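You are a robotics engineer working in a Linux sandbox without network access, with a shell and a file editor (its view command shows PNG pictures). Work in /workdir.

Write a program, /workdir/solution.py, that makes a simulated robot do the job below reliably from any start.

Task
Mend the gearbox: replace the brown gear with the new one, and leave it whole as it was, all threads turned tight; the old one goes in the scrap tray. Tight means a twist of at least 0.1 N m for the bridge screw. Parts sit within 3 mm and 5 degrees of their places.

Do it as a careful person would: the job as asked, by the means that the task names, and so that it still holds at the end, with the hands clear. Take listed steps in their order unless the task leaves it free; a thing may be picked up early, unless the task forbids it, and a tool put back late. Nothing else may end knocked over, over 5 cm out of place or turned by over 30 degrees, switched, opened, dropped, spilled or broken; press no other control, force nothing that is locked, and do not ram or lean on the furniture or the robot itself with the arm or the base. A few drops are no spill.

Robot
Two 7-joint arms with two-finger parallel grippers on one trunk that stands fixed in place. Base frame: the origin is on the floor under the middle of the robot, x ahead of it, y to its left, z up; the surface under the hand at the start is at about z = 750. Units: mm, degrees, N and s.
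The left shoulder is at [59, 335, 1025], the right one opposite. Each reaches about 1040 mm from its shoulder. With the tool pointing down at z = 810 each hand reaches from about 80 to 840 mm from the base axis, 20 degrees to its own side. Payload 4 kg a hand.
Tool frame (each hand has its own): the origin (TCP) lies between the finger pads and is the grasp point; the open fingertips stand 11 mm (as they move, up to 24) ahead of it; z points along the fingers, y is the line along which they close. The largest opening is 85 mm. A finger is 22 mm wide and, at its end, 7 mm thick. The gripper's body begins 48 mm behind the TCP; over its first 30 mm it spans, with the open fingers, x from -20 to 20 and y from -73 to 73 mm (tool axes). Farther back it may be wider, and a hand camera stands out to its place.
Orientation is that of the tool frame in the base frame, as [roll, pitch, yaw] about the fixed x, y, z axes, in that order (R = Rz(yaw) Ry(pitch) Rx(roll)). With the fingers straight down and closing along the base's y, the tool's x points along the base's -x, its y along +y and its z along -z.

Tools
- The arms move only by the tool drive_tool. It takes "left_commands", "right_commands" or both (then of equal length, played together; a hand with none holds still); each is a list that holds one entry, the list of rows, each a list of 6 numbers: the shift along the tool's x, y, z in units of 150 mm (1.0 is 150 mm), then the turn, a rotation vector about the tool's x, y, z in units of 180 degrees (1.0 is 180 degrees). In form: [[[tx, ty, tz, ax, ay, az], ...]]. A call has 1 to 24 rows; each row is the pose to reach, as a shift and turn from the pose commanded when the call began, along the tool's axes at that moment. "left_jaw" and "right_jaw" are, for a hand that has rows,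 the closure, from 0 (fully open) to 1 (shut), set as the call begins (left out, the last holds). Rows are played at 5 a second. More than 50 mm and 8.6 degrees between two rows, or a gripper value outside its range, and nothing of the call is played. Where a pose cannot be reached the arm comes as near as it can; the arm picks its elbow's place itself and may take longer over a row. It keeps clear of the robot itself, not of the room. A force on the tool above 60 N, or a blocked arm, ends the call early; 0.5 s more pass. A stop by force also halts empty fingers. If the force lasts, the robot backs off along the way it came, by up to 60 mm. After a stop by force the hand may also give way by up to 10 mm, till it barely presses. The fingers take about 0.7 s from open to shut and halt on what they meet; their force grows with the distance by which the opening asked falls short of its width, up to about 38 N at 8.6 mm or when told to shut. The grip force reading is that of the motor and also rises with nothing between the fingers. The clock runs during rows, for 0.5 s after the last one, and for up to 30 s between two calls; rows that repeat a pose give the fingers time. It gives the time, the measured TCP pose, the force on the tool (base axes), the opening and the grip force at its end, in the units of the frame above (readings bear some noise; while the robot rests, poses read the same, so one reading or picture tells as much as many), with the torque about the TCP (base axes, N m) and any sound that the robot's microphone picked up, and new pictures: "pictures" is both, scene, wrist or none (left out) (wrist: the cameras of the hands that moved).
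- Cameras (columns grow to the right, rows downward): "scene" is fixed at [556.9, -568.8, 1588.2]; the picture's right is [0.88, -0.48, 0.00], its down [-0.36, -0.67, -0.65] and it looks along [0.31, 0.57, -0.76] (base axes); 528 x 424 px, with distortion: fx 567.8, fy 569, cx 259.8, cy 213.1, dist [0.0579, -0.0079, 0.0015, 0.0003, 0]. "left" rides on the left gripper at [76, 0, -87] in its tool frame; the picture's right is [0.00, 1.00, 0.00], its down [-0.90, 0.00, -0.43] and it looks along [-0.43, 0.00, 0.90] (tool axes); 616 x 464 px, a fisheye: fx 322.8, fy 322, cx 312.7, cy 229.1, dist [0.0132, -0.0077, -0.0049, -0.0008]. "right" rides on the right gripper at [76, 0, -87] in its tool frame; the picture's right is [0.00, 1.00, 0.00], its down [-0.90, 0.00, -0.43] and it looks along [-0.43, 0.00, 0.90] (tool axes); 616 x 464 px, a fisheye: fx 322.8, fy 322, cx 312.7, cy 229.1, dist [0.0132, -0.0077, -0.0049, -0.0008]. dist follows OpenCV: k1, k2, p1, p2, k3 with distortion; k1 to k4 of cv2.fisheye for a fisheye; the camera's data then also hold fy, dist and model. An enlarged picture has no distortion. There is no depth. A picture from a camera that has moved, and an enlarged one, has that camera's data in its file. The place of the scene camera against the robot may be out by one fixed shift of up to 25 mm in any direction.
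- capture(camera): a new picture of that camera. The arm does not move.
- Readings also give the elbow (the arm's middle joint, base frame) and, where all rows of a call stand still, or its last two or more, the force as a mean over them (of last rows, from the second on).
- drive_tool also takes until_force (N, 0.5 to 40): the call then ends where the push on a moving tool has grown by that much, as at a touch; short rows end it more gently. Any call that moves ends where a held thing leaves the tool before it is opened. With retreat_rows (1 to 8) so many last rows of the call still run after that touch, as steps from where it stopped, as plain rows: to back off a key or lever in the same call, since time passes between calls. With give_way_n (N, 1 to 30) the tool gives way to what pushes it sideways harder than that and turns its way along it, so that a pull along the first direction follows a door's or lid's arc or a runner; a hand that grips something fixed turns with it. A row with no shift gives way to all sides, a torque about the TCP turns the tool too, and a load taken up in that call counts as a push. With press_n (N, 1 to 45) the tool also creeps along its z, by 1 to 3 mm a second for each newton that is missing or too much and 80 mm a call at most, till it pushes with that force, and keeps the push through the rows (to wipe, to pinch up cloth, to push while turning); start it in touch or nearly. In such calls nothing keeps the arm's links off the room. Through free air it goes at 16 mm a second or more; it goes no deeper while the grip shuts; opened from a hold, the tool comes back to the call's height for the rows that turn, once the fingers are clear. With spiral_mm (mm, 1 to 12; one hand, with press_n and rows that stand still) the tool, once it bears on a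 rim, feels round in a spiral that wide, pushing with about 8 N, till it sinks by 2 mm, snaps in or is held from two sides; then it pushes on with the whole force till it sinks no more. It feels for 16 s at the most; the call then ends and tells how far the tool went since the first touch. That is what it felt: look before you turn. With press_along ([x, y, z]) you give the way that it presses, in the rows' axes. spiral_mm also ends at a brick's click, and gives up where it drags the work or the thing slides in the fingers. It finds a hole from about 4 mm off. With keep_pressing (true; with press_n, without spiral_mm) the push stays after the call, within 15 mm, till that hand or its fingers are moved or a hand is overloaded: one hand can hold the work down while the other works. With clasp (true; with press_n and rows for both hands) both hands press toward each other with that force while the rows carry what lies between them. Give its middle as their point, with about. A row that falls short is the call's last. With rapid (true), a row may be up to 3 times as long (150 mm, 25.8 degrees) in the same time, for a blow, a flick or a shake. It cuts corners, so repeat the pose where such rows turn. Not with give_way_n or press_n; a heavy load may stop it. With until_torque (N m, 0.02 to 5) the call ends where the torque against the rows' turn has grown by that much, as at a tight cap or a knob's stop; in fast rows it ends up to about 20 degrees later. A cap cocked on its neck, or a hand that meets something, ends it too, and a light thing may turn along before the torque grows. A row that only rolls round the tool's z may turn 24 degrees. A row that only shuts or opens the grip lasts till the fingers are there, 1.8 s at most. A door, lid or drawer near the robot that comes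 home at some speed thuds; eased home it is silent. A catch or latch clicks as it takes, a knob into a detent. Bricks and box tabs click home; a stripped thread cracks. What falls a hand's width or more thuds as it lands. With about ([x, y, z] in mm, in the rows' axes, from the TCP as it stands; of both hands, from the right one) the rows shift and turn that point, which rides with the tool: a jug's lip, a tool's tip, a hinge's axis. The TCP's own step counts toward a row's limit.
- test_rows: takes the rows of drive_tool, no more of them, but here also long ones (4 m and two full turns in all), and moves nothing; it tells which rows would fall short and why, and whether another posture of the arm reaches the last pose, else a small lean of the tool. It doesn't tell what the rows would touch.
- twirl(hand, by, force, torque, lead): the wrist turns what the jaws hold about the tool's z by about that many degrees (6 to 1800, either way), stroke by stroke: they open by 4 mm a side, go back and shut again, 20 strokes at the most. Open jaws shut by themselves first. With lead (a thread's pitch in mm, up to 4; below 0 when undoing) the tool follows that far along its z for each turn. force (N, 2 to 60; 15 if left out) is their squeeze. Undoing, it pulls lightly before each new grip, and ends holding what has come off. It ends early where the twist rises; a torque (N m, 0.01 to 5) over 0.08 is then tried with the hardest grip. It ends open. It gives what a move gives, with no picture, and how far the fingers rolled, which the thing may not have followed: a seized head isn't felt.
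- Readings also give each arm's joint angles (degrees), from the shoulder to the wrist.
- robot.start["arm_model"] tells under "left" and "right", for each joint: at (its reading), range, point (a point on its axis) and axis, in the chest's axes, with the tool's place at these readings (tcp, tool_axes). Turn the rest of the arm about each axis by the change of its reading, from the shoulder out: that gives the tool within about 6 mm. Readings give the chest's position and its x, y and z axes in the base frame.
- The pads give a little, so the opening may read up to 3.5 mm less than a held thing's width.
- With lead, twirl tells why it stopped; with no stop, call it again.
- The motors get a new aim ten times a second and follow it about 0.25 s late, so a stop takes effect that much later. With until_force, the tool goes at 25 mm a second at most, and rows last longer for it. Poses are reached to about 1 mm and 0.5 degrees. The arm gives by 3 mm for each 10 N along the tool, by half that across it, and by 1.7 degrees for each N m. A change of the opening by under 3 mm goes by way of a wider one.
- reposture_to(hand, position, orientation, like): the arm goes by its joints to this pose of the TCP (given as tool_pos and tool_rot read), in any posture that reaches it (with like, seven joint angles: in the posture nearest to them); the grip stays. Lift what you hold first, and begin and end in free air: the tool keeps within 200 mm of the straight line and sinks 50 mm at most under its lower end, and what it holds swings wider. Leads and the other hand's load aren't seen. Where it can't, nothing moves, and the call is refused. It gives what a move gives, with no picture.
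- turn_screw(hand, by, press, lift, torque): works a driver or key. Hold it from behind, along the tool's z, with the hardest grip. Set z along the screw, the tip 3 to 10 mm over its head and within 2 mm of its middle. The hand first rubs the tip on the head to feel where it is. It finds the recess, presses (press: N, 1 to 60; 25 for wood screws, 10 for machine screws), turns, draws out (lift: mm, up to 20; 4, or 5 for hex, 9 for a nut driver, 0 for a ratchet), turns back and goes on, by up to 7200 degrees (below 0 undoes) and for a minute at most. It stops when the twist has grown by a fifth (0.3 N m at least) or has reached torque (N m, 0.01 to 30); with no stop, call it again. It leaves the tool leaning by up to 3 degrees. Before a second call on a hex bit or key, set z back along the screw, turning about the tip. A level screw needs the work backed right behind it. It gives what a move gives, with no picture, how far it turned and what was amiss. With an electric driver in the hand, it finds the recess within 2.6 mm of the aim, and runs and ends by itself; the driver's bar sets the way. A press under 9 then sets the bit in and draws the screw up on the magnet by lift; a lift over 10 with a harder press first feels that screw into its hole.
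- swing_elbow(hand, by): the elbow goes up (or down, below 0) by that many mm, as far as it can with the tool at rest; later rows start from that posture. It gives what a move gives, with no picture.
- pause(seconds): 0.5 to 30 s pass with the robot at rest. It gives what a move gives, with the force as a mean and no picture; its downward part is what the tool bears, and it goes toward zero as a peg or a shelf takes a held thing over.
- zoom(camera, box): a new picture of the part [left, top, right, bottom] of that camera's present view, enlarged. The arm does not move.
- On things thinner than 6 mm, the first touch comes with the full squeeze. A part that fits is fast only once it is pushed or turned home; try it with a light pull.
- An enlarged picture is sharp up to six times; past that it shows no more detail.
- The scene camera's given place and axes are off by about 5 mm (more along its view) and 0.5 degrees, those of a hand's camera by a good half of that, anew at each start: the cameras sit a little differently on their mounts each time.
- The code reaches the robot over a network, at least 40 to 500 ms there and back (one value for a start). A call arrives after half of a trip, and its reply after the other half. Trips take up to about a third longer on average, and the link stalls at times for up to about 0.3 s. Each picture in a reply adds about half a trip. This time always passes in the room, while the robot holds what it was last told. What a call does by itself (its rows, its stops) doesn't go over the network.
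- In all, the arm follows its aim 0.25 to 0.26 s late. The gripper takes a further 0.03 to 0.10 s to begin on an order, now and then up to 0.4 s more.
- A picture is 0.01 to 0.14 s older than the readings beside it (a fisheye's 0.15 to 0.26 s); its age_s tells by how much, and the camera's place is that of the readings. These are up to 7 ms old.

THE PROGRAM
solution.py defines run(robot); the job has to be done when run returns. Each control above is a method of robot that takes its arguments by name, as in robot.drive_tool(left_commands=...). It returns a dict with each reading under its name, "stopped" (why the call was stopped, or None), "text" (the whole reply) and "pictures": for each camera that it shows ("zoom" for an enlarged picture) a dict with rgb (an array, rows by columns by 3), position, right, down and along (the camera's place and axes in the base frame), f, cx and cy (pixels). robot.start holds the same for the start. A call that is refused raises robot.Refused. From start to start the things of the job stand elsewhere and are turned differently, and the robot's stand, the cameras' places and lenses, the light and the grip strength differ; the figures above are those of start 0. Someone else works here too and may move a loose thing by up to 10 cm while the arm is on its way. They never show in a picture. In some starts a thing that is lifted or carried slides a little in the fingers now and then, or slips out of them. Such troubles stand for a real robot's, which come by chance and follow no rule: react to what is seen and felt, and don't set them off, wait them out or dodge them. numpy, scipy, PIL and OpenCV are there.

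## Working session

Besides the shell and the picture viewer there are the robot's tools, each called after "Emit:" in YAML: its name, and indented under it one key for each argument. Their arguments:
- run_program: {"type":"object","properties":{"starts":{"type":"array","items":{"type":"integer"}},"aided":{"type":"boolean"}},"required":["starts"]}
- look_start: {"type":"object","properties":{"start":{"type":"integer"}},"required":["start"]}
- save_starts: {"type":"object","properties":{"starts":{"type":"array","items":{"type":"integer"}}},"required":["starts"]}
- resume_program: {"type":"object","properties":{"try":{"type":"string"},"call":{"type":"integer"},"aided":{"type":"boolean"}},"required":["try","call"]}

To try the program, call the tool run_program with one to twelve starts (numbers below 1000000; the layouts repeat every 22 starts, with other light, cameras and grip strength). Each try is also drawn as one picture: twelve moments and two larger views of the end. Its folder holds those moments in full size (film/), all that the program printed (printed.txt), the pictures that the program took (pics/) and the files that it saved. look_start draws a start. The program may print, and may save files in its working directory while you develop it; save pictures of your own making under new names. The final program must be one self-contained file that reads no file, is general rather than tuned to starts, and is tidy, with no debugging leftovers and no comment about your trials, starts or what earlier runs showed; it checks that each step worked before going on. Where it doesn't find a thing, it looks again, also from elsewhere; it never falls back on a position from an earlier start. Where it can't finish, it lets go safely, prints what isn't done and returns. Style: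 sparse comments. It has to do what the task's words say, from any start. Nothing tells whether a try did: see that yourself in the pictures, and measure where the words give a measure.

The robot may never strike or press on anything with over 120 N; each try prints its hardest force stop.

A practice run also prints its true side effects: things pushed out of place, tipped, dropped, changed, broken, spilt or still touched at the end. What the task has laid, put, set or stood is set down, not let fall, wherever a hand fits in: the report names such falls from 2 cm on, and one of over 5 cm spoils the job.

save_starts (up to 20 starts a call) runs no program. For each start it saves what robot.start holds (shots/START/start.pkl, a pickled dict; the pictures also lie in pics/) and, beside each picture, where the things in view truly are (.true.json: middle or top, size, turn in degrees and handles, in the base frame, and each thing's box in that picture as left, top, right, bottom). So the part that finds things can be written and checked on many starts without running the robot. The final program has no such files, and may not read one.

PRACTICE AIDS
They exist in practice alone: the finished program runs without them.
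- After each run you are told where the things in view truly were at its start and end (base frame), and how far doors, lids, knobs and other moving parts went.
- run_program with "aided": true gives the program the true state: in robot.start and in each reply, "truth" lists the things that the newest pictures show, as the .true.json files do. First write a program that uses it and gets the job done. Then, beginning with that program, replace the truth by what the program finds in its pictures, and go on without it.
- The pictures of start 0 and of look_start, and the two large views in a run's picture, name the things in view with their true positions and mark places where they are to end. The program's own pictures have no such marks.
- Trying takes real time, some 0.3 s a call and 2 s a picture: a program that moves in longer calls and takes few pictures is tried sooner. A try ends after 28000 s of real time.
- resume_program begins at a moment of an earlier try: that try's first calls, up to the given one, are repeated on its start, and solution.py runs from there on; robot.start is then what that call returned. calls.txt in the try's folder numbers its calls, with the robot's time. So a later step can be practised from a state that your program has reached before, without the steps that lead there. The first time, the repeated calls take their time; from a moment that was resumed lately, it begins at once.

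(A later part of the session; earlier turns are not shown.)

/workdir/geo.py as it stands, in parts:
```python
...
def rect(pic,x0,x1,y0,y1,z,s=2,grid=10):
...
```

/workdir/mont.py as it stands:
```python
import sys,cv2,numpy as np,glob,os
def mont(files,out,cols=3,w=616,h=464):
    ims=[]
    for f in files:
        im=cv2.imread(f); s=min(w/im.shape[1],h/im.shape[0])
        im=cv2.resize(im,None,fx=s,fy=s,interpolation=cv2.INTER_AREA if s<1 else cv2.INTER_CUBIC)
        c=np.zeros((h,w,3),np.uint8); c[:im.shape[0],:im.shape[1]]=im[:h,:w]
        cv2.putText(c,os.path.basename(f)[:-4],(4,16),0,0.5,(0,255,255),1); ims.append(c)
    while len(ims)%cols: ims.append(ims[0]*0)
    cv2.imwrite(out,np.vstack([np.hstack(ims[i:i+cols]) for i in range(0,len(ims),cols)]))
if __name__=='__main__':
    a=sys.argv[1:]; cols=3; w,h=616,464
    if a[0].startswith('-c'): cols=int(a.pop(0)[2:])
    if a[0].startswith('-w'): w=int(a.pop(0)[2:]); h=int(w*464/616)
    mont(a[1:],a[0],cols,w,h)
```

View /workdir/v/a.png

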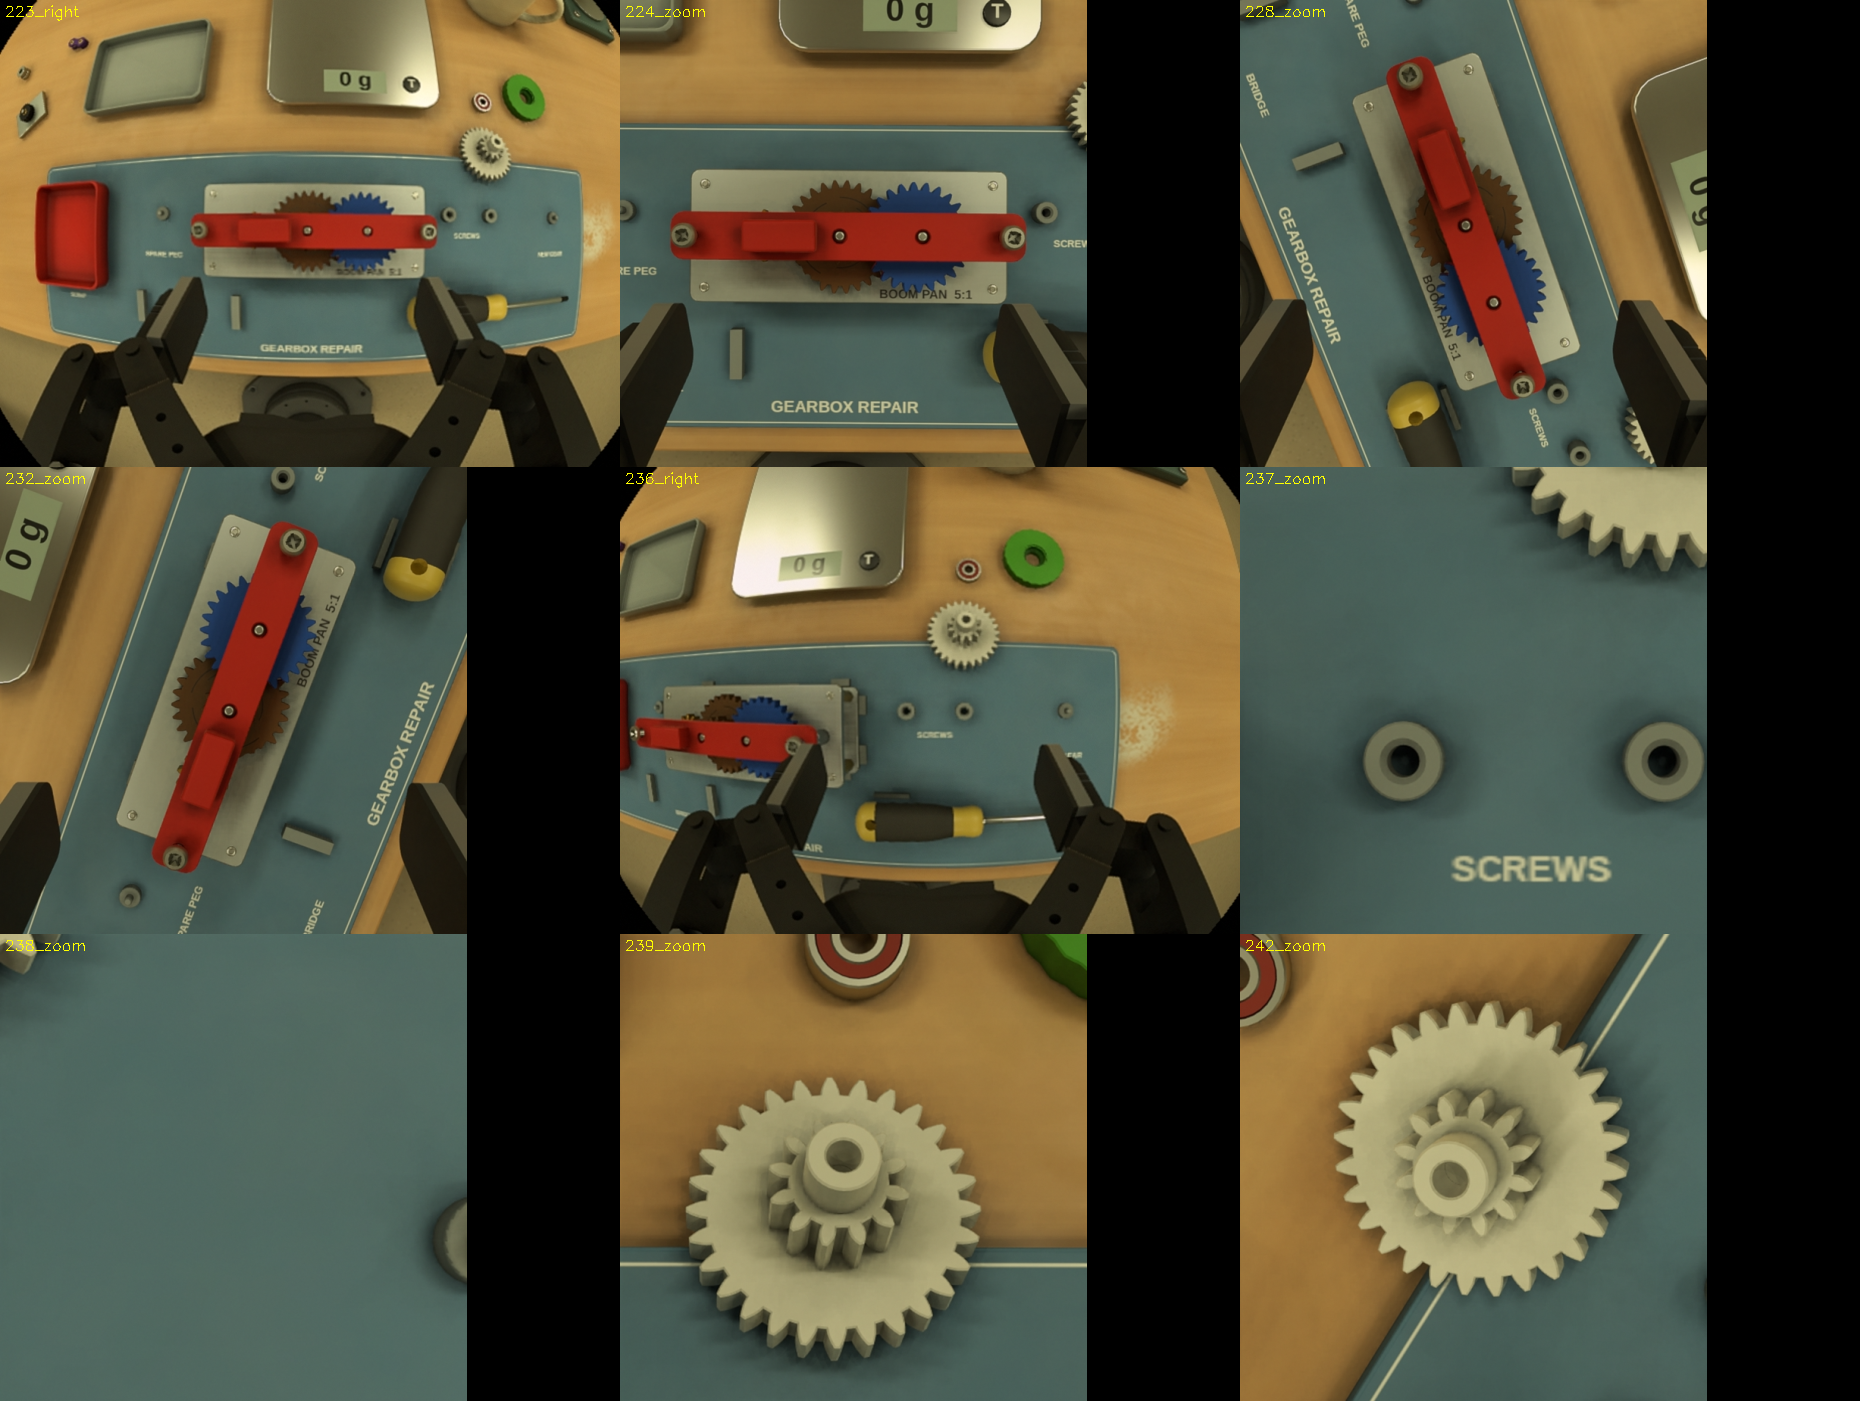

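```bash
cd /workdir; cat >> geo.py <<'E'
def stack(ims,out):
    w=max(i.shape[1] for i in ims)
    cv2.imwrite(out,np.vstack([np.pad(i,((0,0),(0,w-i.shape[1]),(0,0))) for i in ims]))
E
python3 - <<'E'
import sys; sys.path.insert(0,'/workdir')
from geo import *
L=pickle.load(open('/workdir/runs/007_start0/log.pkl','rb'))
stack([rect(L[0]['pic'],500,740,-360,320,769,2.5,20),rect(L[1]['pic'],606,686,-122,78,849,8.5,10)],'/workdir/v/b.png')
E
```

```text
(no output)
```

View /workdir/v/b.png

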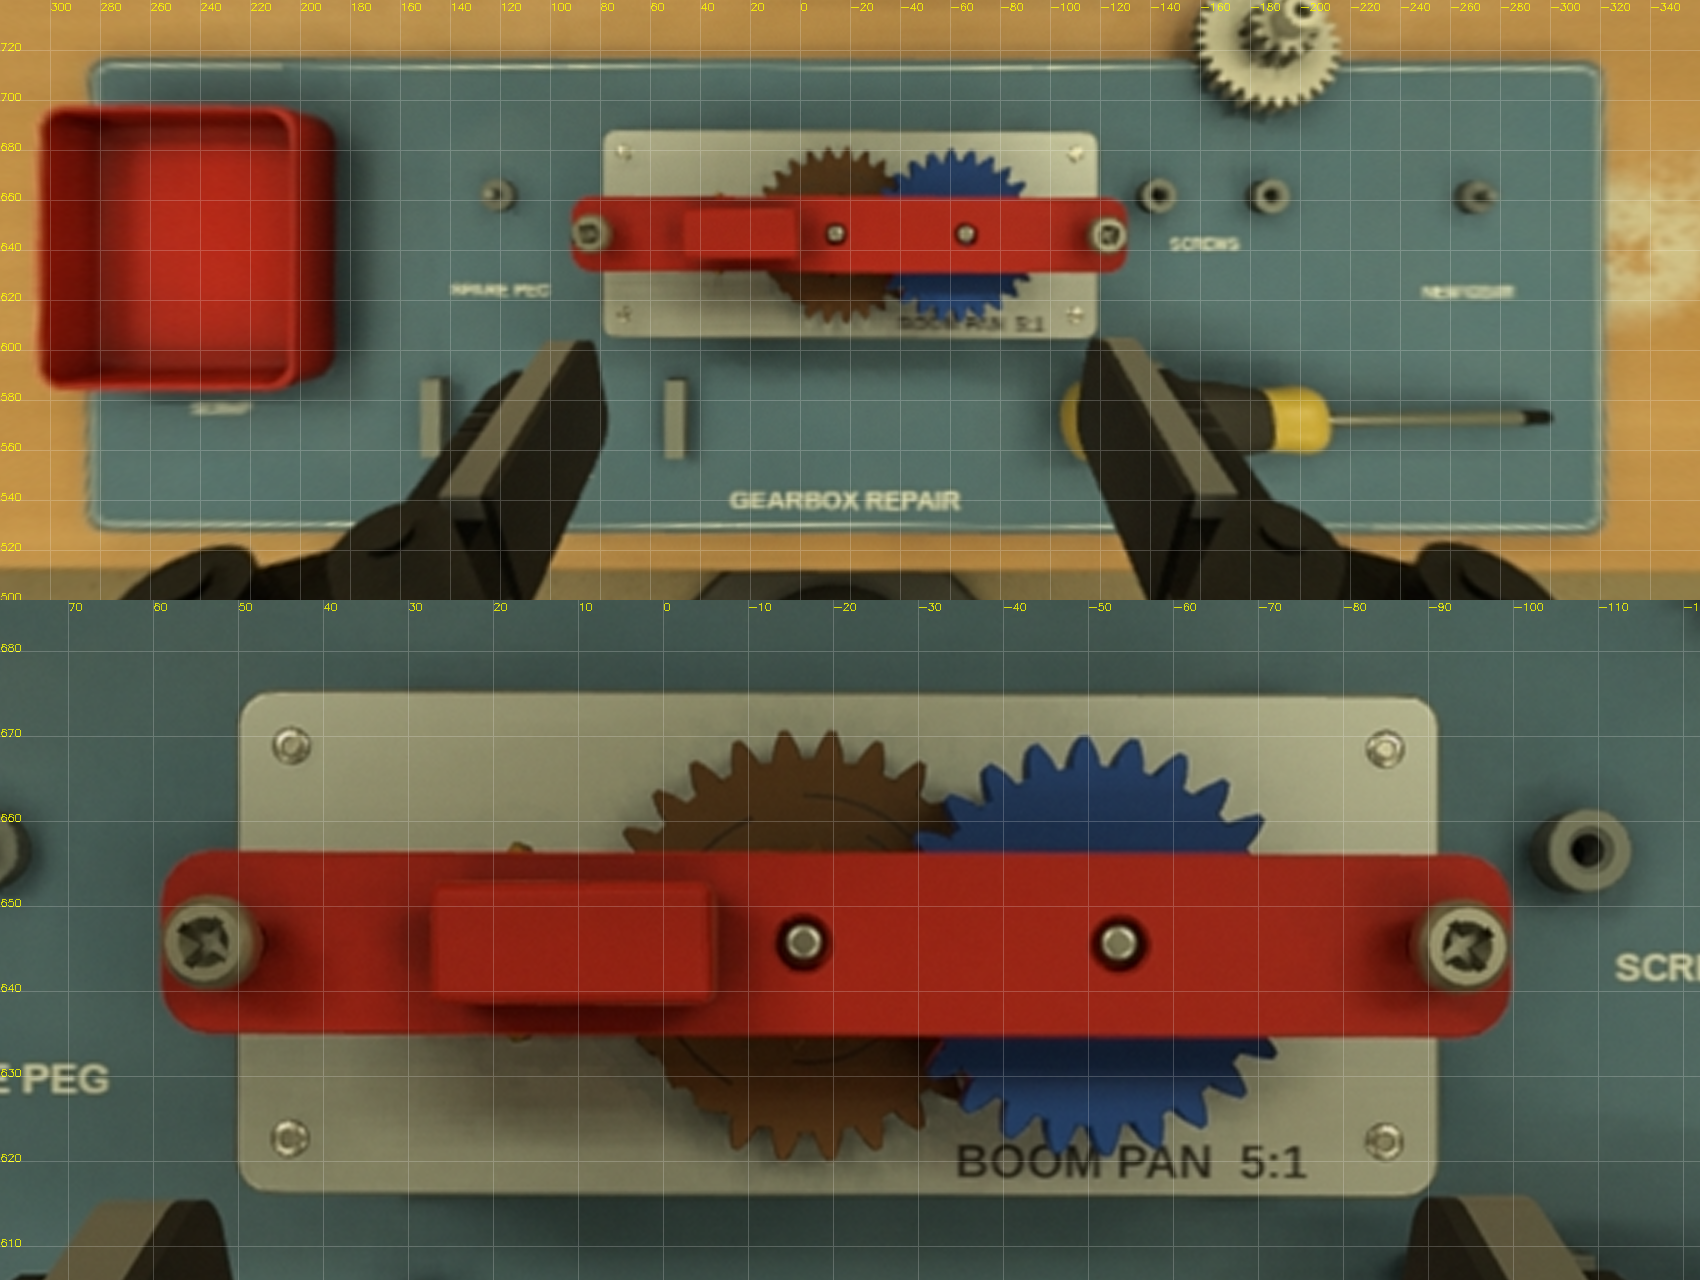

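```bash
cd /workdir; cat > lib1.py <<'E'
import numpy as np, cv2, pickle, time
from scipy.spatial.transform import Rotation as Rot
np.set_printoptions(precision=2,suppress=True,linewidth=200)
UP=np.array([0,0,1.])
FLIP=np.diag([1.,-1,-1])
def R_of(rpy): return Rot.from_euler('xyz',rpy,degrees=True).as_matrix()
def rv(v): return Rot.from_rotvec(v,degrees=True).as_matrix()
def vr(R): return Rot.from_matrix(R).as_rotvec(degrees=True)
def pose(heading,lean=0): return Rot.from_euler('ZY',[heading,-lean],degrees=True).as_matrix()@FLIP
def tip(gap): return np.sqrt(57.15**2-(gap/2-4.9)**2)-33.0
STD=('time_s','left_','right_','chest','right joints allow','left joints allow')
class Arm:
    def __init__(s,robot,hand):
        s.r=robot; s.h=hand; s.side=1 if hand=='left' else -1; s.take(robot.start,None); s.sync()
    def sync(s): s.cp=s.p.copy(); s.cR=s.R.copy()
    def take(s,r,tag=''):
        s.last=r; h=s.h
        s.p=np.array(r[h+'_tool_pos'],float); s.R=R_of(r[h+'_tool_rot'])
        s.F=np.array(r[h+'_ft_force']); s.T=np.array(r[h+'_ft_torque']); s.gap=r[h+'_finger_gap']; s.q=np.array(r[h+'_joint angles'])
        if tag is not None:
            ex=[l[:150] for l in r['text'].split('\n') if not l.startswith(STD)]
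            print(f"{r['time_s']:6.1f} {h[0]} {tag:6s}",s.p,'e',s.p-s.cp,vr(s.R@s.cR.T).round(1),'F',s.F,'T',s.T,'gap',s.gap,r[h+'_grip_force'],'q',s.q[[3,5,6]],ex or '')
        return r
    def rows(s,rows,jaw=None,tag='rows',**k):
        a={s.h+'_commands':[[list(map(float,np.r_[np.array(r[:3])/150,np.array(r[3:])/180])) for r in rows]]}
        if jaw is not None: a[s.h+'_jaw']=float(np.clip(1-jaw/85,0,1))
        r=s.r.drive_tool(**a,**k)
        e=np.array(rows[-1],float)
        s.cp=s.cp+s.cR@e[:3]; s.cR=s.cR@rv(e[3:])
        s.take(r,tag)
        if r['stopped'] or 'press_n' in k or 'out of reach' in r['text']: s.sync()
        return r
    def split(s,R):
        z=-R[:,2]; ax=np.cross(UP,z); n=np.linalg.norm(ax)
        l=ax/max(n,1e-9)*np.degrees(np.arctan2(n,z[2])); x=rv(l).T@R[:,0]
        h=np.degrees(np.arctan2(x[1],x[0])); mid=-25*s.side
        return np.r_[l[:2],(h-mid+180)%360-180+mid]
    def go(s,p,R=None,jaw=None,step=40,tag='go',**k):
        p=np.array(p,float); R=s.cR if R is None else R
        a,b,p0=s.split(s.cR),s.split(R),s.cp.copy()
        n=int(max(1,np.ceil(np.linalg.norm(p-p0)/step),np.ceil(np.linalg.norm(b-a)/7.5)))
        way=[(p0+(p-p0)*i/n,a+(b-a)*i/n) for i in range(1,n+1)]
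        for j in range(0,n,22):
            s.rows([np.r_[s.cR.T@(q-s.cp),vr(s.cR.T@rv([o[0],o[1],0])@pose(o[2]))] for q,o in way[j:j+22]],jaw,tag,**k)
            if s.last['stopped']: break
        return s.last
    def by(s,d,**k): return s.go(s.cp+np.array(d,float),**k)
    def roll(s,a,dz=0,per=24,**k):
        n=int(np.ceil(abs(a)/per))
        return s.rows([[0,0,dz*i/n,0,0,a*i/n] for i in range(1,n+1)],tag='roll',**k)
    def jaw(s,gap,n=1,**k): return s.rows([[0]*6]*n,gap,'jaw',**k)
    def still(s,n=4): return s.rows([[0]*6]*n,None,'still')
    def park(s): s.go([s.cp[0],s.cp[1],max(s.cp[2],915)]); s.go([430,330*s.side,1000],pose(-25*s.side,10))
def truth(r,*names):
    for t in r.get('truth',[]):
        if any(n in t['name'] for n in names): print('   TRUE',t['name'],t.get('centre'),t.get('yaw'),t.get('tilt'),t.get('foot_top_z'))
CAM=np.array([76.,0,-87]); CAX=np.array([[0,1,0],[-0.9024,0,-0.4307],[-0.4307,0,0.9024]])
ALL=('gear ','n gear','t gear','w gear','bridge')
def snap(A,P,half,tag=''):
    c=CAX@(A.R.T@(np.array(P,float)-A.p)-CAM); r=np.hypot(c[0],c[1]); th=np.arctan2(r,c[2])
    u=np.array([312.7,229.1])+322.5*th*c[:2]/max(r,1e-6); h=322.5*half/np.linalg.norm(c)
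    r=A.r.zoom(camera=A.h,box=[int(v) for v in np.clip([u[0]-h,u[1]-h,u[0]+h,u[1]+h],0,[616,464,616,464])])
    keep(A,r,'zoom',tag); return r
LOG=[]
def keep(A,r,k,tag=''):
    LOG.append(dict(pic=r['pictures'][k],p=A.p.copy(),R=A.R.copy(),hand=A.h,gap=A.gap,truth=r.get('truth'),tag=tag))
    pickle.dump(LOG,open('log.pkl','wb'))
def shot(A,tag=''):
    r=A.r.capture(camera=A.h); keep(A,r,A.h,tag); return r
def view(A,P,dist,heading=0,lean=25.5,**k):
    R=pose(heading,lean); A.go(np.array(P,float)-R@(CAM+dist*CAX[2]),R,**k); A.still(2)
E
cat lib1.py > solution.py; cat >> solution.py <<'E'
def run(robot):
    A=Arm(robot,'right'); B=Arm(robot,'left')
    A.park()
    C=np.array([645.4,-22,849])
    view(B,[620,120,760],280,-60,jaw=85); shot(B); snap(B,[662,122,765],25)
    for h,l,d in [(0,25.5,170),(-90,25,170)]:
        view(B,C,d,h,l); snap(B,C,90,'cal')
    R=pose(-90,25); G=C+[0,-15,-7]-R[:,2]*tip(22)
    B.go(G+30*UP,R,jaw=36); B.go(G,step=10); snap(B,C+[0,-15,0],60,'pre'); B.jaw(0); B.still()
    B.go(G+25*UP,step=5); truth(shot(B,'held'),*ALL); snap(B,C+[0,-15,25],60,'held')
    D=G+[-74,122,769-843]
    B.go(G+[-74,122,25]); B.go(D+8*UP); B.go(D-5*UP,step=1,until_force=3); B.jaw(36)
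    B.by([0,0,110]); truth(shot(B),*ALL)
    view(B,C+[-74,122,-74],200,-20,jaw=85); snap(B,C+[-74,122,-74],90,'rests')
    view(B,C,150,0); truth(snap(B,C,85,'open'),*ALL); snap(B,C+[0,-15,-10],50,'open')
    view(B,C+[0,0,-20],170,0,65); snap(B,C+[0,-15,-20],50,'side'); snap(B,C+[0,45,-20],45,'side')
E
```

```text
(no output)
```

Emit:
resume_program:
  try: "runs/006_start0"
  call: 185
  aided: true

```text
start 0: the program ran to its end; ended at 433 s after 37 calls; force stops 0; side effects: none; picture: runs/008_start0/film.png
truly, at the start (base frame, mm): new gear middle [728.0, -194.0, 772.0], turned 78.0 degrees; blue output gear middle [646.0, -56.0, 832.0], turned 3.0 degrees; red bearing bridge middle [646.0, -22.0, 852.0], turned -90.0 degrees; bridge screw middle [646.0, 50.0, 844.0], turned -90.0 degrees; bridge screw middle [646.0, -94.0, 844.0], turned -90.0 degrees; brown gear middle [646.0, -18.0, 827.0], turned 84.0 degrees; drive scrap top [640.0, 242.0, 762.0], turned -90.0 degrees; yellow cross screwdriver middle [572.0, -210.0, 773.0], turned -90.0 degrees; scrap tray middle [640.0, 242.0, 770.0], turned -90.0 degrees; gearbox frame middle [646.0, -22.0, 803.0], turned -90.0 degrees; repair board middle [620.0, -20.0, 759.0], turned -90.0 degrees; ball bearing middle [785.0, -200.0, 753.0], turned -90.0 degrees; tight bore of the green idler wheel middle [800.0, -260.0, 758.0], slid to 0.0 (shut 0.0, open 5.0); green idler wheel middle [800.0, -260.0, 756.0], turned -90.0 degrees; parts scale tare button middle [789.0, -115.0, 769.0], slid to -0.0 (shut 0.0, open 2.0)
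truly, at the end (base frame, mm): new gear middle [728.0, -194.0, 771.0], turned 78.0 degrees; blue output gear middle [645.0, -56.0, 832.0], turned 3.0 degrees; red bearing bridge middle [572.0, 102.0, 775.0], turned -90.0 degrees; bridge screw middle [573.0, 174.0, 767.0], turned 57.0 degrees; bridge screw middle [573.0, 30.0, 767.0], turned 35.0 degrees; brown gear middle [645.0, -18.0, 827.0], turned 84.0 degrees; drive scrap top [640.0, 242.0, 762.0], turned -90.0 degrees; gearbox frame middle [646.0, -22.0, 803.0], turned -90.0 degrees; repair board middle [620.0, -20.0, 759.0], turned -90.0 degrees; yellow cross screwdriver middle [572.0, -210.0, 773.0], turned -90.0 degrees; parts scale tare button middle [789.0, -115.0, 769.0], slid to -0.0 (shut 0.0, open 2.0); scrap tray middle [640.0, 242.0, 770.0], turned -90.0 degrees; ball bearing middle [785.0, -200.0, 753.0], turned -90.0 degrees; parts scale middle [875.0, -60.0, 759.0], turned -90.0 degrees; parts tray middle [825.0, 165.0, 760.0], turned -90.0 degrees; tight bore of the green idler wheel middle [800.0, -260.0, 758.0], slid to 0.0 (shut 0.0, open 5.0)
truly, parts that move: tight bore of the green idler wheel slides from 0 (shut) to 5 (open) mm: 0 at the start, 0 to 0 on the way, 0 at the end; parts scale tare button slides from 0 (shut) to 2 (open) mm: -0 at the start, -0 to -0 on the way, -0 at the end
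[-0.7 -0.4  0. ] T [-0.01  0.    0.01] gap 22.2 37.8 q [85.4 51.1 89. ] 
 413.9 l go     [571.   95.3 798. ] e [-0.4   0.23  0.41] [-0.   0.1 -0. ] F [ 0.8  0.5 -0.7] T [-0.01  0.01 -0.01] gap 22.2 37.5 q [89.7 39.2 94. ] 
 417.8 l go     [571.9  95.6 786.1] e [0.5  0.53 1.51] [-0.1  0.  -0. ] F [0.1 0.3 0.5] T [-0.07  0.02 -0.01] gap 22.2 37.7 q [89.9 37.8 94.6] ["stopped in row 13 (left hand): the force on the tool changed by as much as was asked; the commanded pose now lies on the row's line, as far along as t"]
 418.9 l jaw    [571.4  94.4 786. ] e [-0.5 -1.2 -0.1] [ 0.1 -0.   0. ] F [ 0.4 -0.6 -0.5] T [-0.02  0.01 -0.03] gap 35.9 0.0 q [89.9 37.7 94.5] 
 420.5 l go     [570.5  95.3 895.8] e [-1.4 -0.3 -0.3] [ 0.1 -0.   0. ] F [-0.3  1.  -0.8] T [-0.03  0.02 -0.03] gap 35.9 0.1 q [85.6 51.2 87.8] 
   TRUE new gear [728.0, -194.0, 771.0] 78.0 14 [748.0, 794.0]
   TRUE blue output gear [645.0, -56.0, 832.0] 3.0 0 [822.0, 842.0]
   TRUE red bearing bridge [572.0, 102.0, 775.0] -90.0 0 [766.0, 784.0]
   TRUE bridge screw [573.0, 174.0, 767.0] 57.0 0 [759.0, 776.0]
   TRUE bridge screw [573.0, 30.0, 767.0] 35.0 0 [759.0, 776.0]
   TRUE brown gear [645.0, -18.0, 827.0] 84.0 0 [812.0, 842.0]
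 423.9 l go     [541.6 109.8 864. ] e [-0.58 -0.83  0.26] [-0.3 -0.1  0.3] F [-0.4  0.2 -0.2] T [ 0.03  0.02 -0.02] gap 84.9 0.1 q [113.9  13.3  19.2] 
 425.0 l still  [541.6 110.  863.6] e [-0.58 -0.63 -0.14] [-0.1 -0.1  0.2] F [-0.4  0.2  1.3] T [-0.03 -0.02  0.  ] gap 84.9 0.1 q [113.9  13.3  19.2] 
 427.0 l go     [613.5 -23.8 886.7] e [-0.8  -1.8  -1.04] [0.2 0.1 0.2] F [ 1.1 -0.5 -0.2] T [ 0.03  0.06 -0.01] gap 84.9 0.1 q [ 80.9  41.1 -19.1] 
 428.2 l still  [613.2 -23.4 886.7] e [-1.1  -1.4  -1.04] [-0.  -0.1 -0. ] F [ 0.5 -0.1  0.1] T [0.03 0.01 0.01] gap 84.9 0.1 q [ 81.3  40.6 -18.8] 
   TRUE new gear [728.0, -194.0, 771.0] 78.0 14 [748.0, 794.0]
   TRUE blue output gear [645.0, -56.0, 832.0] 3.0 0 [822.0, 842.0]
   TRUE red bearing bridge [572.0, 102.0, 775.0] -90.0 0 [766.0, 784.0]
   TRUE bridge screw [573.0, 174.0, 767.0] 57.0 0 [759.0, 776.0]
   TRUE bridge screw [573.0, 30.0, 767.0] 35.0 0 [759.0, 776.0]
   TRUE brown gear [645.0, -18.0, 827.0] 84.0 0 [812.0, 842.0]
 431.1 l go     [583.3 -21.9 854.3] e [-0.74  0.1  -0.24] [ 0.1  0.1 -0.1] F [0.7 0.4 0.2] T [-0.01  0.   -0.03] gap 84.9 0.0 q [111.7 -14.1 -34.5] 
 432.3 l still  [583.1 -21.5 854.5] e [-0.94  0.5  -0.04] [ 0.2 -0.  -0. ] F [0.4 0.2 0.1] T [0.01 0.   0.  ] gap 84.9 0.1 q [111.7 -14.  -34.4]
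```

```bash
cd /workdir; D=$(ls -d runs/* | tail -1); python3 mont.py -c4 -w500 v/a.png $(ls $D/pics/*.png | grep -v scene); tail -1 $D/calls.txt; sed -e 's/  */ /g' $D/printed.txt | cut -c1-250 | grep -v ' still ' | head -24
```

```text
222 433.0 s zoom
 383.1 r go [646.3 49. 915.2] e [-0.4 0.1 0.2] [0. 0. 0.] F [ 0.4 -0.4 -0.7] T [0.06 0.03 0.01] gap 16.8 0.1 q [ 16.3 97.3 -37. ] 
 386.7 r go [ 428.2 -326.4 1000.3] e [-1.8 3.6 0.3] [ 0.1 -0.3 0. ] F [0. 0.5 0.6] T [ 0.01 0.04 -0.03] gap 16.8 0.0 q [110. 54.6 22.4] 
 390.9 l go [604.8 147.2 928.9] e [0.34 0.29 0.17] [0.3 0.2 0.2] F [-0.9 0.3 0.3] T [-0.02 -0.01 -0.02] gap 85.3 0.1 q [91.6 42.6 66.4] 
 395.5 l go [615.4 -22.4 907.7] e [ 1.1 -0.4 -0.04] [-0. 0.2 0.2] F [ 0. -0.7 -0.2] T [ 0.01 0.01 -0.01] gap 85.3 0.1 q [ 79.2 41.8 -27.2] 
 400.4 l go [645.3 8.6 909.2] e [-0.1 0.01 1.19] [-0. -0.3 -0.1] F [ 0. 0.8 -0.5] T [ 0.03 -0.01 0. ] gap 85.3 0.0 q [60.7 62.1 78. ] 
 403.5 l go [645.7 -28. 893.2] e [ 0.3 -1.07 -0.39] [-0.1 -0.1 0.1] F [-0.6 0.3 -0.1] T [ 0. 0.02 -0.01] gap 35.9 0.1 q [57.9 60.9 75.1] 
 404.9 l go [643.8 -28.2 862.4] e [-1.6 -1.27 -1.19] [-0.1 -0.1 0.1] F [ 0.1 -0.5 0.1] T [ 0.01 -0.02 0.02] gap 35.9 0.1 q [60.4 57. 76.5] 
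 406.7 l jaw [645.4 -28. 862.7] e [ 0. -1.07 -0.89] [-0.2 -0.3 0.1] F [ 3.3 -0.6 0.1] T [ 0.02 -0.05 0. ] gap 22.2 37.8 q [60.4 56.8 76.5] 
 410.0 l go [644.6 -27.4 889.3] e [-0.8 -0.47 0.71] [-0.1 -0.1 0. ] F [-0.3 0. 0. ] T [-0.01 0.04 0.05] gap 22.2 38.1 q [58.5 60.2 75.1] 
 TRUE new gear [728.0, -194.0, 771.0] 78.0 14 [748.0, 794.0]
 TRUE blue output gear [645.0, -56.0, 832.0] 3.0 0 [822.0, 842.0]
 TRUE red bearing bridge [645.0, -21.0, 879.0] -90.0 0 [869.0, 888.0]
 TRUE bridge screw [646.0, 51.0, 871.0] 57.0 0 [863.0, 880.0]
 TRUE bridge screw [646.0, -93.0, 871.0] 35.0 0 [862.0, 880.0]
 TRUE brown gear [645.0, -18.0, 827.0] 84.0 0 [812.0, 842.0]
 412.6 l go [572.6 94.9 890.5] e [ 1.2 -0.17 1.91] [-0. 0. -0.] F [-0.7 -0.4 0. ] T [-0.01 0. 0.01] gap 22.2 37.8 q [85.4 51.1 89. ] 
 413.9 l go [571. 95.3 798. ] e [-0.4 0.23 0.41] [-0. 0.1 -0. ] F [ 0.8 0.5 -0.7] T [-0.01 0.01 -0.01] gap 22.2 37.5 q [89.7 39.2 94. ] 
 417.8 l go [571.9 95.6 786.1] e [0.5 0.53 1.51] [-0.1 0. -0. ] F [0.1 0.3 0.5] T [-0.07 0.02 -0.01] gap 22.2 37.7 q [89.9 37.8 94.6] ["stopped in row 13 (left hand): the force on the tool changed by as much as was asked; the commanded pose now lies 
 418.9 l jaw [571.4 94.4 786. ] e [-0.5 -1.2 -0.1] [ 0.1 -0. 0. ] F [ 0.4 -0.6 -0.5] T [-0.02 0.01 -0.03] gap 35.9 0.0 q [89.9 37.7 94.5] 
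 420.5 l go [570.5 95.3 895.8] e [-1.4 -0.3 -0.3] [ 0.1 -0. 0. ] F [-0.3 1. -0.8] T [-0.03 0.02 -0.03] gap 35.9 0.1 q [85.6 51.2 87.8] 
 TRUE new gear [728.0, -194.0, 771.0] 78.0 14 [748.0, 794.0]
 TRUE blue output gear [645.0, -56.0, 832.0] 3.0 0 [822.0, 842.0]
 TRUE red bearing bridge [572.0, 102.0, 775.0] -90.0 0 [766.0, 784.0]
 TRUE bridge screw [573.0, 174.0, 767.0] 57.0 0 [759.0, 776.0]
```

View /workdir/v/a.png

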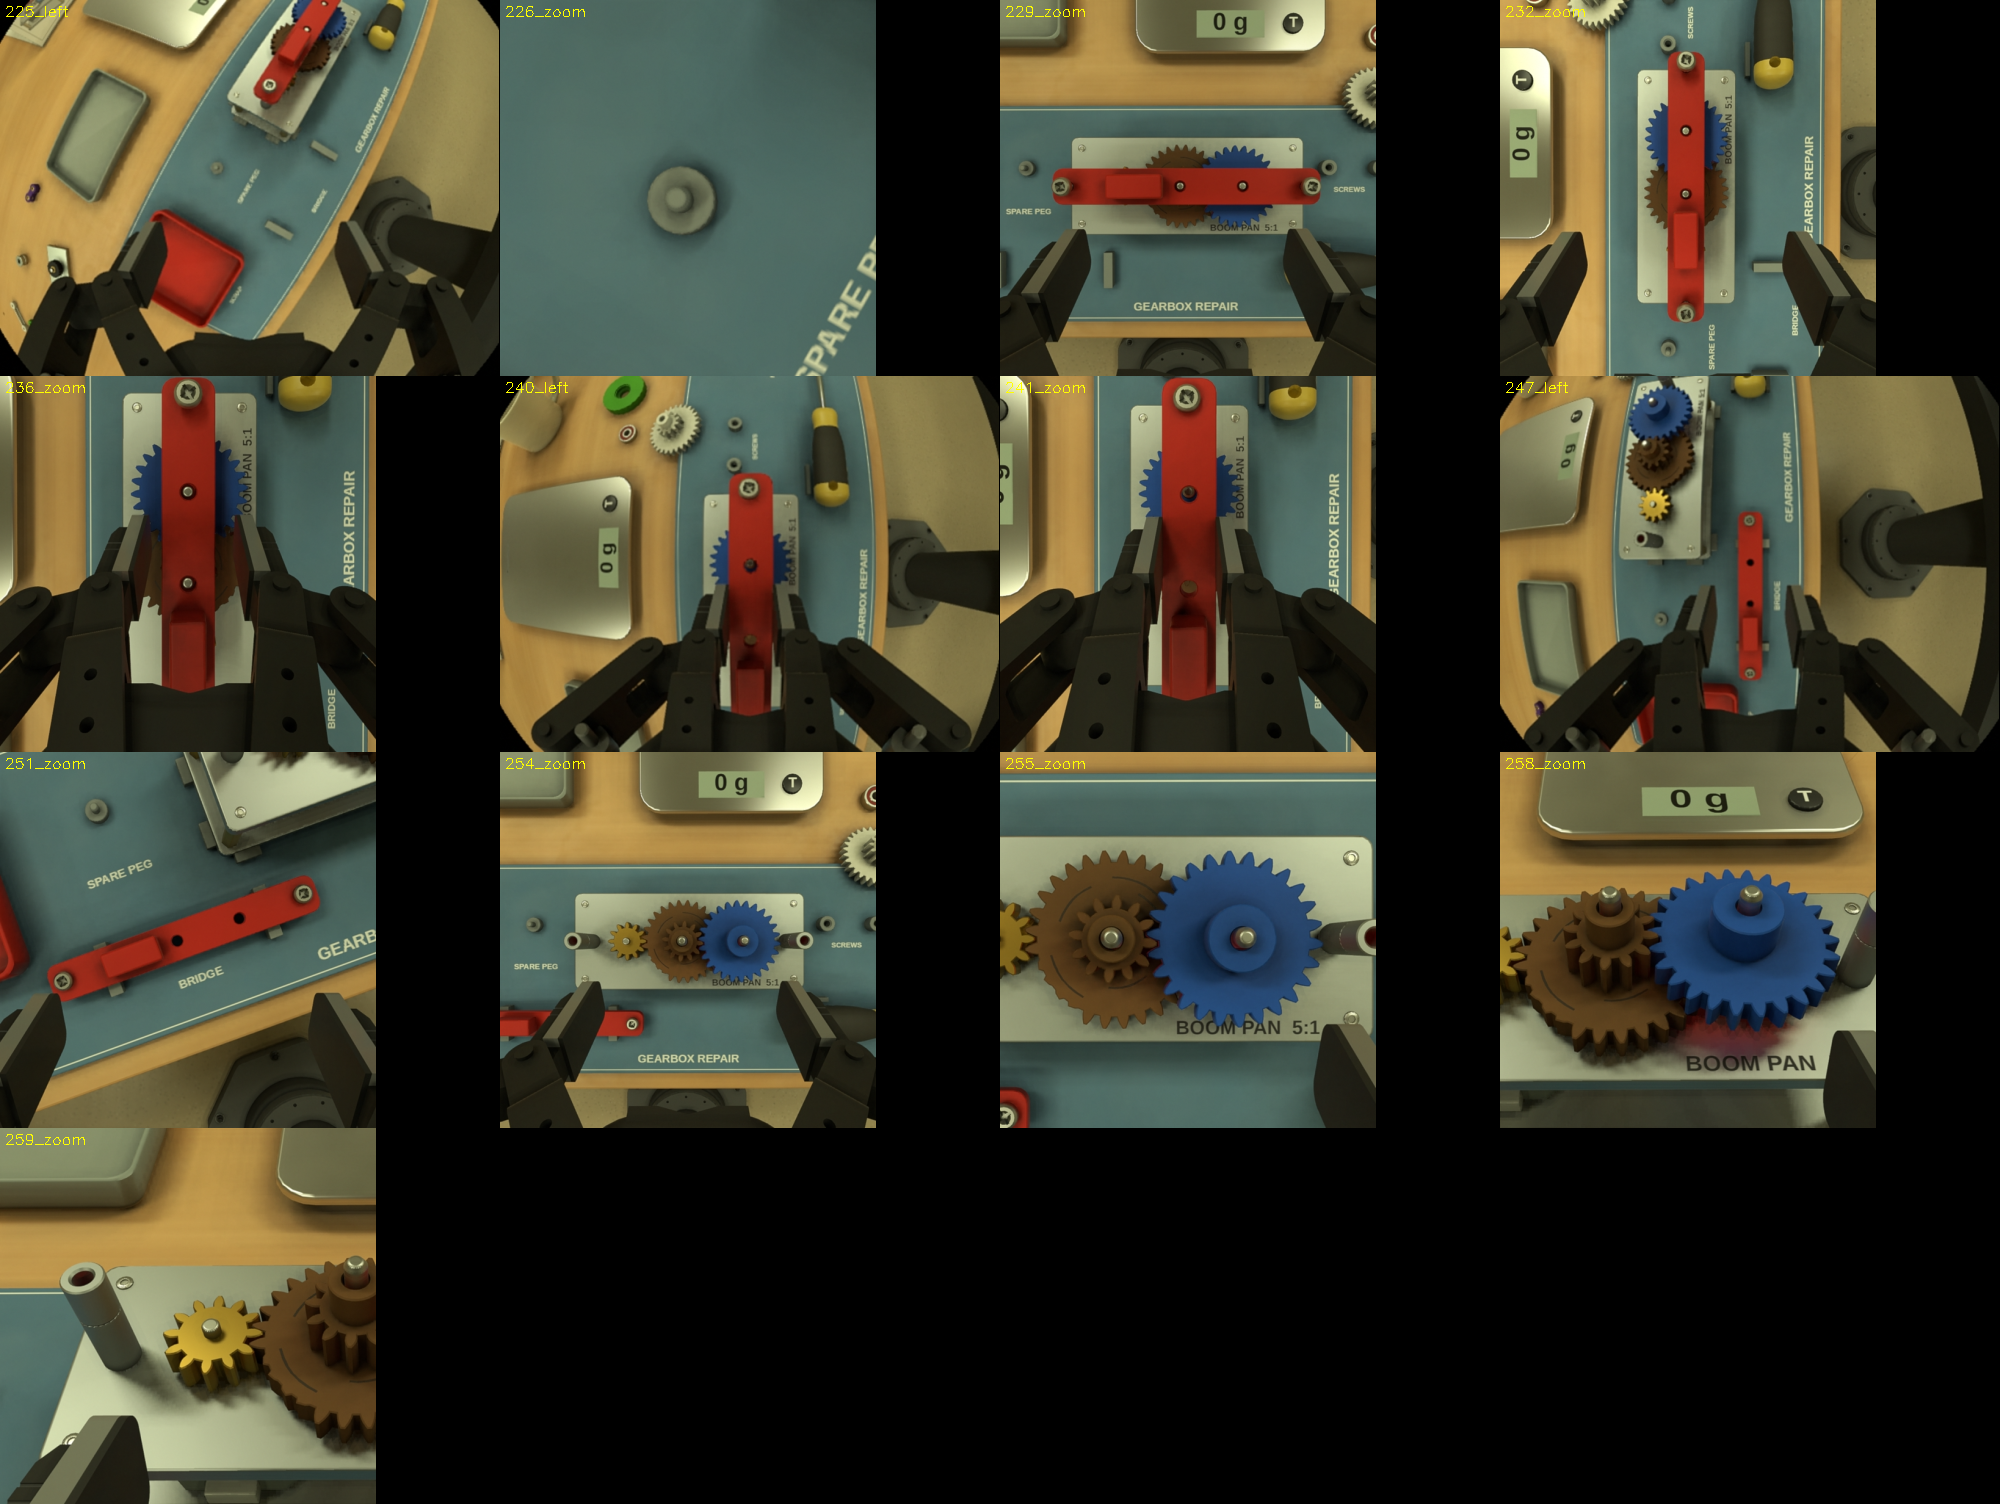

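```bash
cd /workdir; sed -i 's/l\[:150\]/l[:400]/' lib1.py; cat lib1.py > solution.py; cat >> solution.py <<'E'
def run(robot):
    A=Arm(robot,'right'); B=Arm(robot,'left')
    C=np.array([645.4,-22,849])
    B.go([600,-22,900],pose(0,25))
    R=pose(-45,15); G=np.array([645.4,-56,834.])-R[:,2]*tip(20)
    B.go(G+30*UP,R,jaw=34); B.go(G,step=10); B.jaw(0); B.still()
    snap(B,[645.4,-56,835],40,'blue_in')
    B.go(G+32*UP,step=3); truth(snap(B,[645.4,-56,867],40,'blue_held'),*ALL)
    D=G+[662-645.4,122+56,0]
    B.go(D+32*UP); B.go(D-25*UP); B.go(D-70*UP,step=2,until_force=3); truth(snap(B,[662,122,775],40,'blue_peg'),*ALL)
    B.jaw(34); B.by([0,0,110]); truth(shot(B),*ALL)
    R=pose(-45,15); G=np.array([645.4,-18,824.])-R[:,2]*tip(27)
    B.go(G+50*UP,R,jaw=40); B.go(G,step=10); B.jaw(0); B.still()
    truth(snap(B,[645.4,-18,825],40,'brown_in'),*ALL)
    B.go(G+42*UP,step=3); truth(snap(B,[645.4,-18,867],40,'brown_held'),*ALL)
    D=G+[640-645.4,242+18,0]
    B.go(D+42*UP); B.go(D-40*UP); B.go(D-60*UP,step=1.5,until_force=3); B.jaw(40); B.by([0,0,110]); truth(shot(B),*ALL)
    view(B,C,150,0,jaw=85); truth(snap(B,C,85,'bare'),*ALL); snap(B,C+[0,-15,-10],35,'bare')
    view(B,C+[0,0,-20],170,0,65); snap(B,C+[0,-15,-20],40,'side')
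    view(B,[662,122,770],170,-20,65); snap(B,[662,122,775],40,'side')
    B.park()
    view(A,[728,-194,775],150,0,jaw=85); snap(A,[728,-194,775],42,'new')
    view(A,[662,-272,770],150,0,60); snap(A,[662,-272,770],30,'peg')
E
```

```text
(no output)
```

Emit:
resume_program:
  try: "runs/008_start0"
  call: 222
  aided: true

```text
start 0: the program ran to its end; ended at 504 s after 46 calls; force stops 0; side effects: none; picture: runs/009_start0/film.png
truly, at the start (base frame, mm): new gear middle [728.0, -194.0, 772.0], turned 78.0 degrees; blue output gear middle [646.0, -56.0, 832.0], turned 3.0 degrees; red bearing bridge middle [646.0, -22.0, 852.0], turned -90.0 degrees; bridge screw middle [646.0, 50.0, 844.0], turned -90.0 degrees; bridge screw middle [646.0, -94.0, 844.0], turned -90.0 degrees; brown gear middle [646.0, -18.0, 827.0], turned 84.0 degrees; drive scrap top [640.0, 242.0, 762.0], turned -90.0 degrees; yellow cross screwdriver middle [572.0, -210.0, 773.0], turned -90.0 degrees; scrap tray middle [640.0, 242.0, 770.0], turned -90.0 degrees; gearbox frame middle [646.0, -22.0, 803.0], turned -90.0 degrees; repair board middle [620.0, -20.0, 759.0], turned -90.0 degrees; ball bearing middle [785.0, -200.0, 753.0], turned -90.0 degrees; tight bore of the green idler wheel middle [800.0, -260.0, 758.0], slid to 0.0 (shut 0.0, open 5.0); green idler wheel middle [800.0, -260.0, 756.0], turned -90.0 degrees; parts scale tare button middle [789.0, -115.0, 769.0], slid to -0.0 (shut 0.0, open 2.0)
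truly, at the end (base frame, mm): new gear middle [728.0, -194.0, 771.0], turned 78.0 degrees; blue output gear middle [622.0, 148.0, 768.0], turned 85.0 degrees; red bearing bridge middle [572.0, 102.0, 775.0], turned -90.0 degrees; bridge screw middle [573.0, 174.0, 767.0], turned 57.0 degrees; bridge screw middle [573.0, 30.0, 767.0], turned 35.0 degrees; brown gear middle [641.0, 242.0, 777.0], turned 83.0 degrees; drive scrap top [640.0, 242.0, 762.0], turned -90.0 degrees; yellow cross screwdriver middle [572.0, -210.0, 773.0], turned -90.0 degrees; tight bore of the green idler wheel middle [800.0, -260.0, 758.0], slid to 0.0 (shut 0.0, open 5.0); ball bearing middle [785.0, -200.0, 753.0], turned -90.0 degrees; green idler wheel middle [800.0, -260.0, 756.0], turned -90.0 degrees; parts scale tare button middle [789.0, -115.0, 769.0], slid to -0.0 (shut 0.0, open 2.0); repair board middle [620.0, -20.0, 759.0], turned -90.0 degrees; gearbox frame middle [646.0, -22.0, 803.0], turned -90.0 degrees; mug middle [930.0, -260.0, 797.0], turned -120.0 degrees; scrap tray middle [640.0, 242.0, 770.0], turned -90.0 degrees
truly, parts that move: tight bore of the green idler wheel slides from 0 (shut) to 5 (open) mm: 0 at the start, 0 to 0 on the way, 0 at the end; parts scale tare button slides from 0 (shut) to 2 (open) mm: -0 at the start, -0 to -0 on the way, -0 at the end
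6.0 21 [756.0, 797.0]
   TRUE red bearing bridge [572.0, 102.0, 775.0] -90.0 0 [766.0, 784.0]
   TRUE bridge screw [573.0, 174.0, 767.0] 57.0 0 [759.0, 776.0]
   TRUE bridge screw [573.0, 30.0, 767.0] 35.0 0 [759.0, 776.0]
   TRUE brown gear [641.0, 242.0, 777.0] 83.0 0 [762.0, 792.0]
 478.1 l go     [617.6 -20.3 890.4] e [3.3  1.7  2.66] [-0.1 -0.   0.3] F [-0.1  1.4  0. ] T [ 0.    0.05 -0.01] gap 85.2 0.1 q [ 80.6  40.7 -20.8] 
 479.3 l still  [617.3 -20.9 890.1] e [3.   1.1  2.36] [-0.2  0.1  0. ] F [ 0.7 -0.8  0.9] T [-0.01  0.01  0.03] gap 85.2 0.0 q [ 80.7  40.5 -20.6] 
   TRUE new gear [728.0, -194.0, 771.0] 78.0 14 [748.0, 794.0]
   TRUE blue output gear [662.0, 117.0, 777.0] 6.0 21 [756.0, 797.0]
   TRUE red bearing bridge [572.0, 102.0, 775.0] -90.0 0 [766.0, 784.0]
   TRUE bridge screw [573.0, 174.0, 767.0] 57.0 0 [759.0, 776.0]
   TRUE bridge screw [573.0, 30.0, 767.0] 35.0 0 [759.0, 776.0]
   TRUE brown gear [641.0, 242.0, 777.0] 83.0 0 [762.0, 792.0]
 482.2 l go     [584.4 -22.4 855.7] e [ 0.36 -0.4   1.16] [-0.2 -0.1  0. ] F [0.1 0.  0.1] T [-0.01  0.03  0.03] gap 85.2 0.1 q [111.6 -13.4 -38.3] 
 483.4 l still  [584.7 -22.2 855.3] e [ 0.66 -0.2   0.76] [-0.2 -0.1  0. ] F [ 0.7 -0.9  0.7] T [ 0.01  0.02 -0.03] gap 85.2 0.0 q [111.6 -13.3 -38.3] 
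 486.0 l go     [603.6 141.1 795. ] e [-0.74 -1.89 -0.54] [-0.2  0.2 -0.1] F [-0.3  0.3 -0.1] T [ 0.   -0.03  0.03] gap 85.2 0.2 q [133.6 -80.9 -41.5] 
 487.2 l still  [603.8 141.2 795.4] e [-0.54 -1.79 -0.14] [-0.2  0.2 -0.1] F [0.  0.4 0.2] T [ 0.   -0.02 -0.02] gap 85.2 0.1 q [133.6 -80.8 -41.5] 
 489.0 l go     [603.5 143.4 916.9] e [-0.84  0.41  1.9 ] [-0.1  0.3 -0.2] F [-0.1 -1.2 -1.3] T [-0.01 -0.01  0.01] gap 85.2 0.1 q [136.7 -65.1 -40.7] 
 492.9 l go     [ 429.   330.1 1000.3] e [-1.   0.1  0.3] [ 0.  -0.1  0.2] F [ 0.8 -0.7 -0.6] T [ 0.02  0.   -0.02] gap 85.2 0.0 q [ 112.6  -59.4 -128.4] 
 496.3 r go     [ 698.3 -195.6  812.2] e [ 1.4  -1.6  -1.54] [-0.1 -0.2 -0.1] F [-0.7 -0.3 -0.2] T [ 0.01 -0.02 -0.04] gap 85.1 0.1 q [ 89.5  23.2 -46.3] 
 498.2 r still  [ 698.3 -195.6  812. ] e [ 1.4  -1.6  -1.74] [-0.1 -0.2 -0.1] F [ 0.8 -0.3 -0.7] T [0. 0. 0.] gap 85.1 0.1 q [ 89.5  23.2 -46.3] 
 501.9 r go     [ 615.5 -272.3  781.3] e [ 1.08 -0.3  -3.01] [ 0.1 -0.2  0.2] F [ 0.2 -0.1  0.4] T [ 0.02  0.   -0.02] gap 85.1 0.0 q [134.6 -69.3 -43.3] 
 503.9 r still  [ 615.7 -272.3  782.6] e [ 1.28 -0.3  -1.71] [ 0.1 -0.2  0.2] F [-0.3 -1.6  0.1] T [-0.03  0.01  0.  ] gap 85.1 0.0 q [134.7 -69.2 -43.2]
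```

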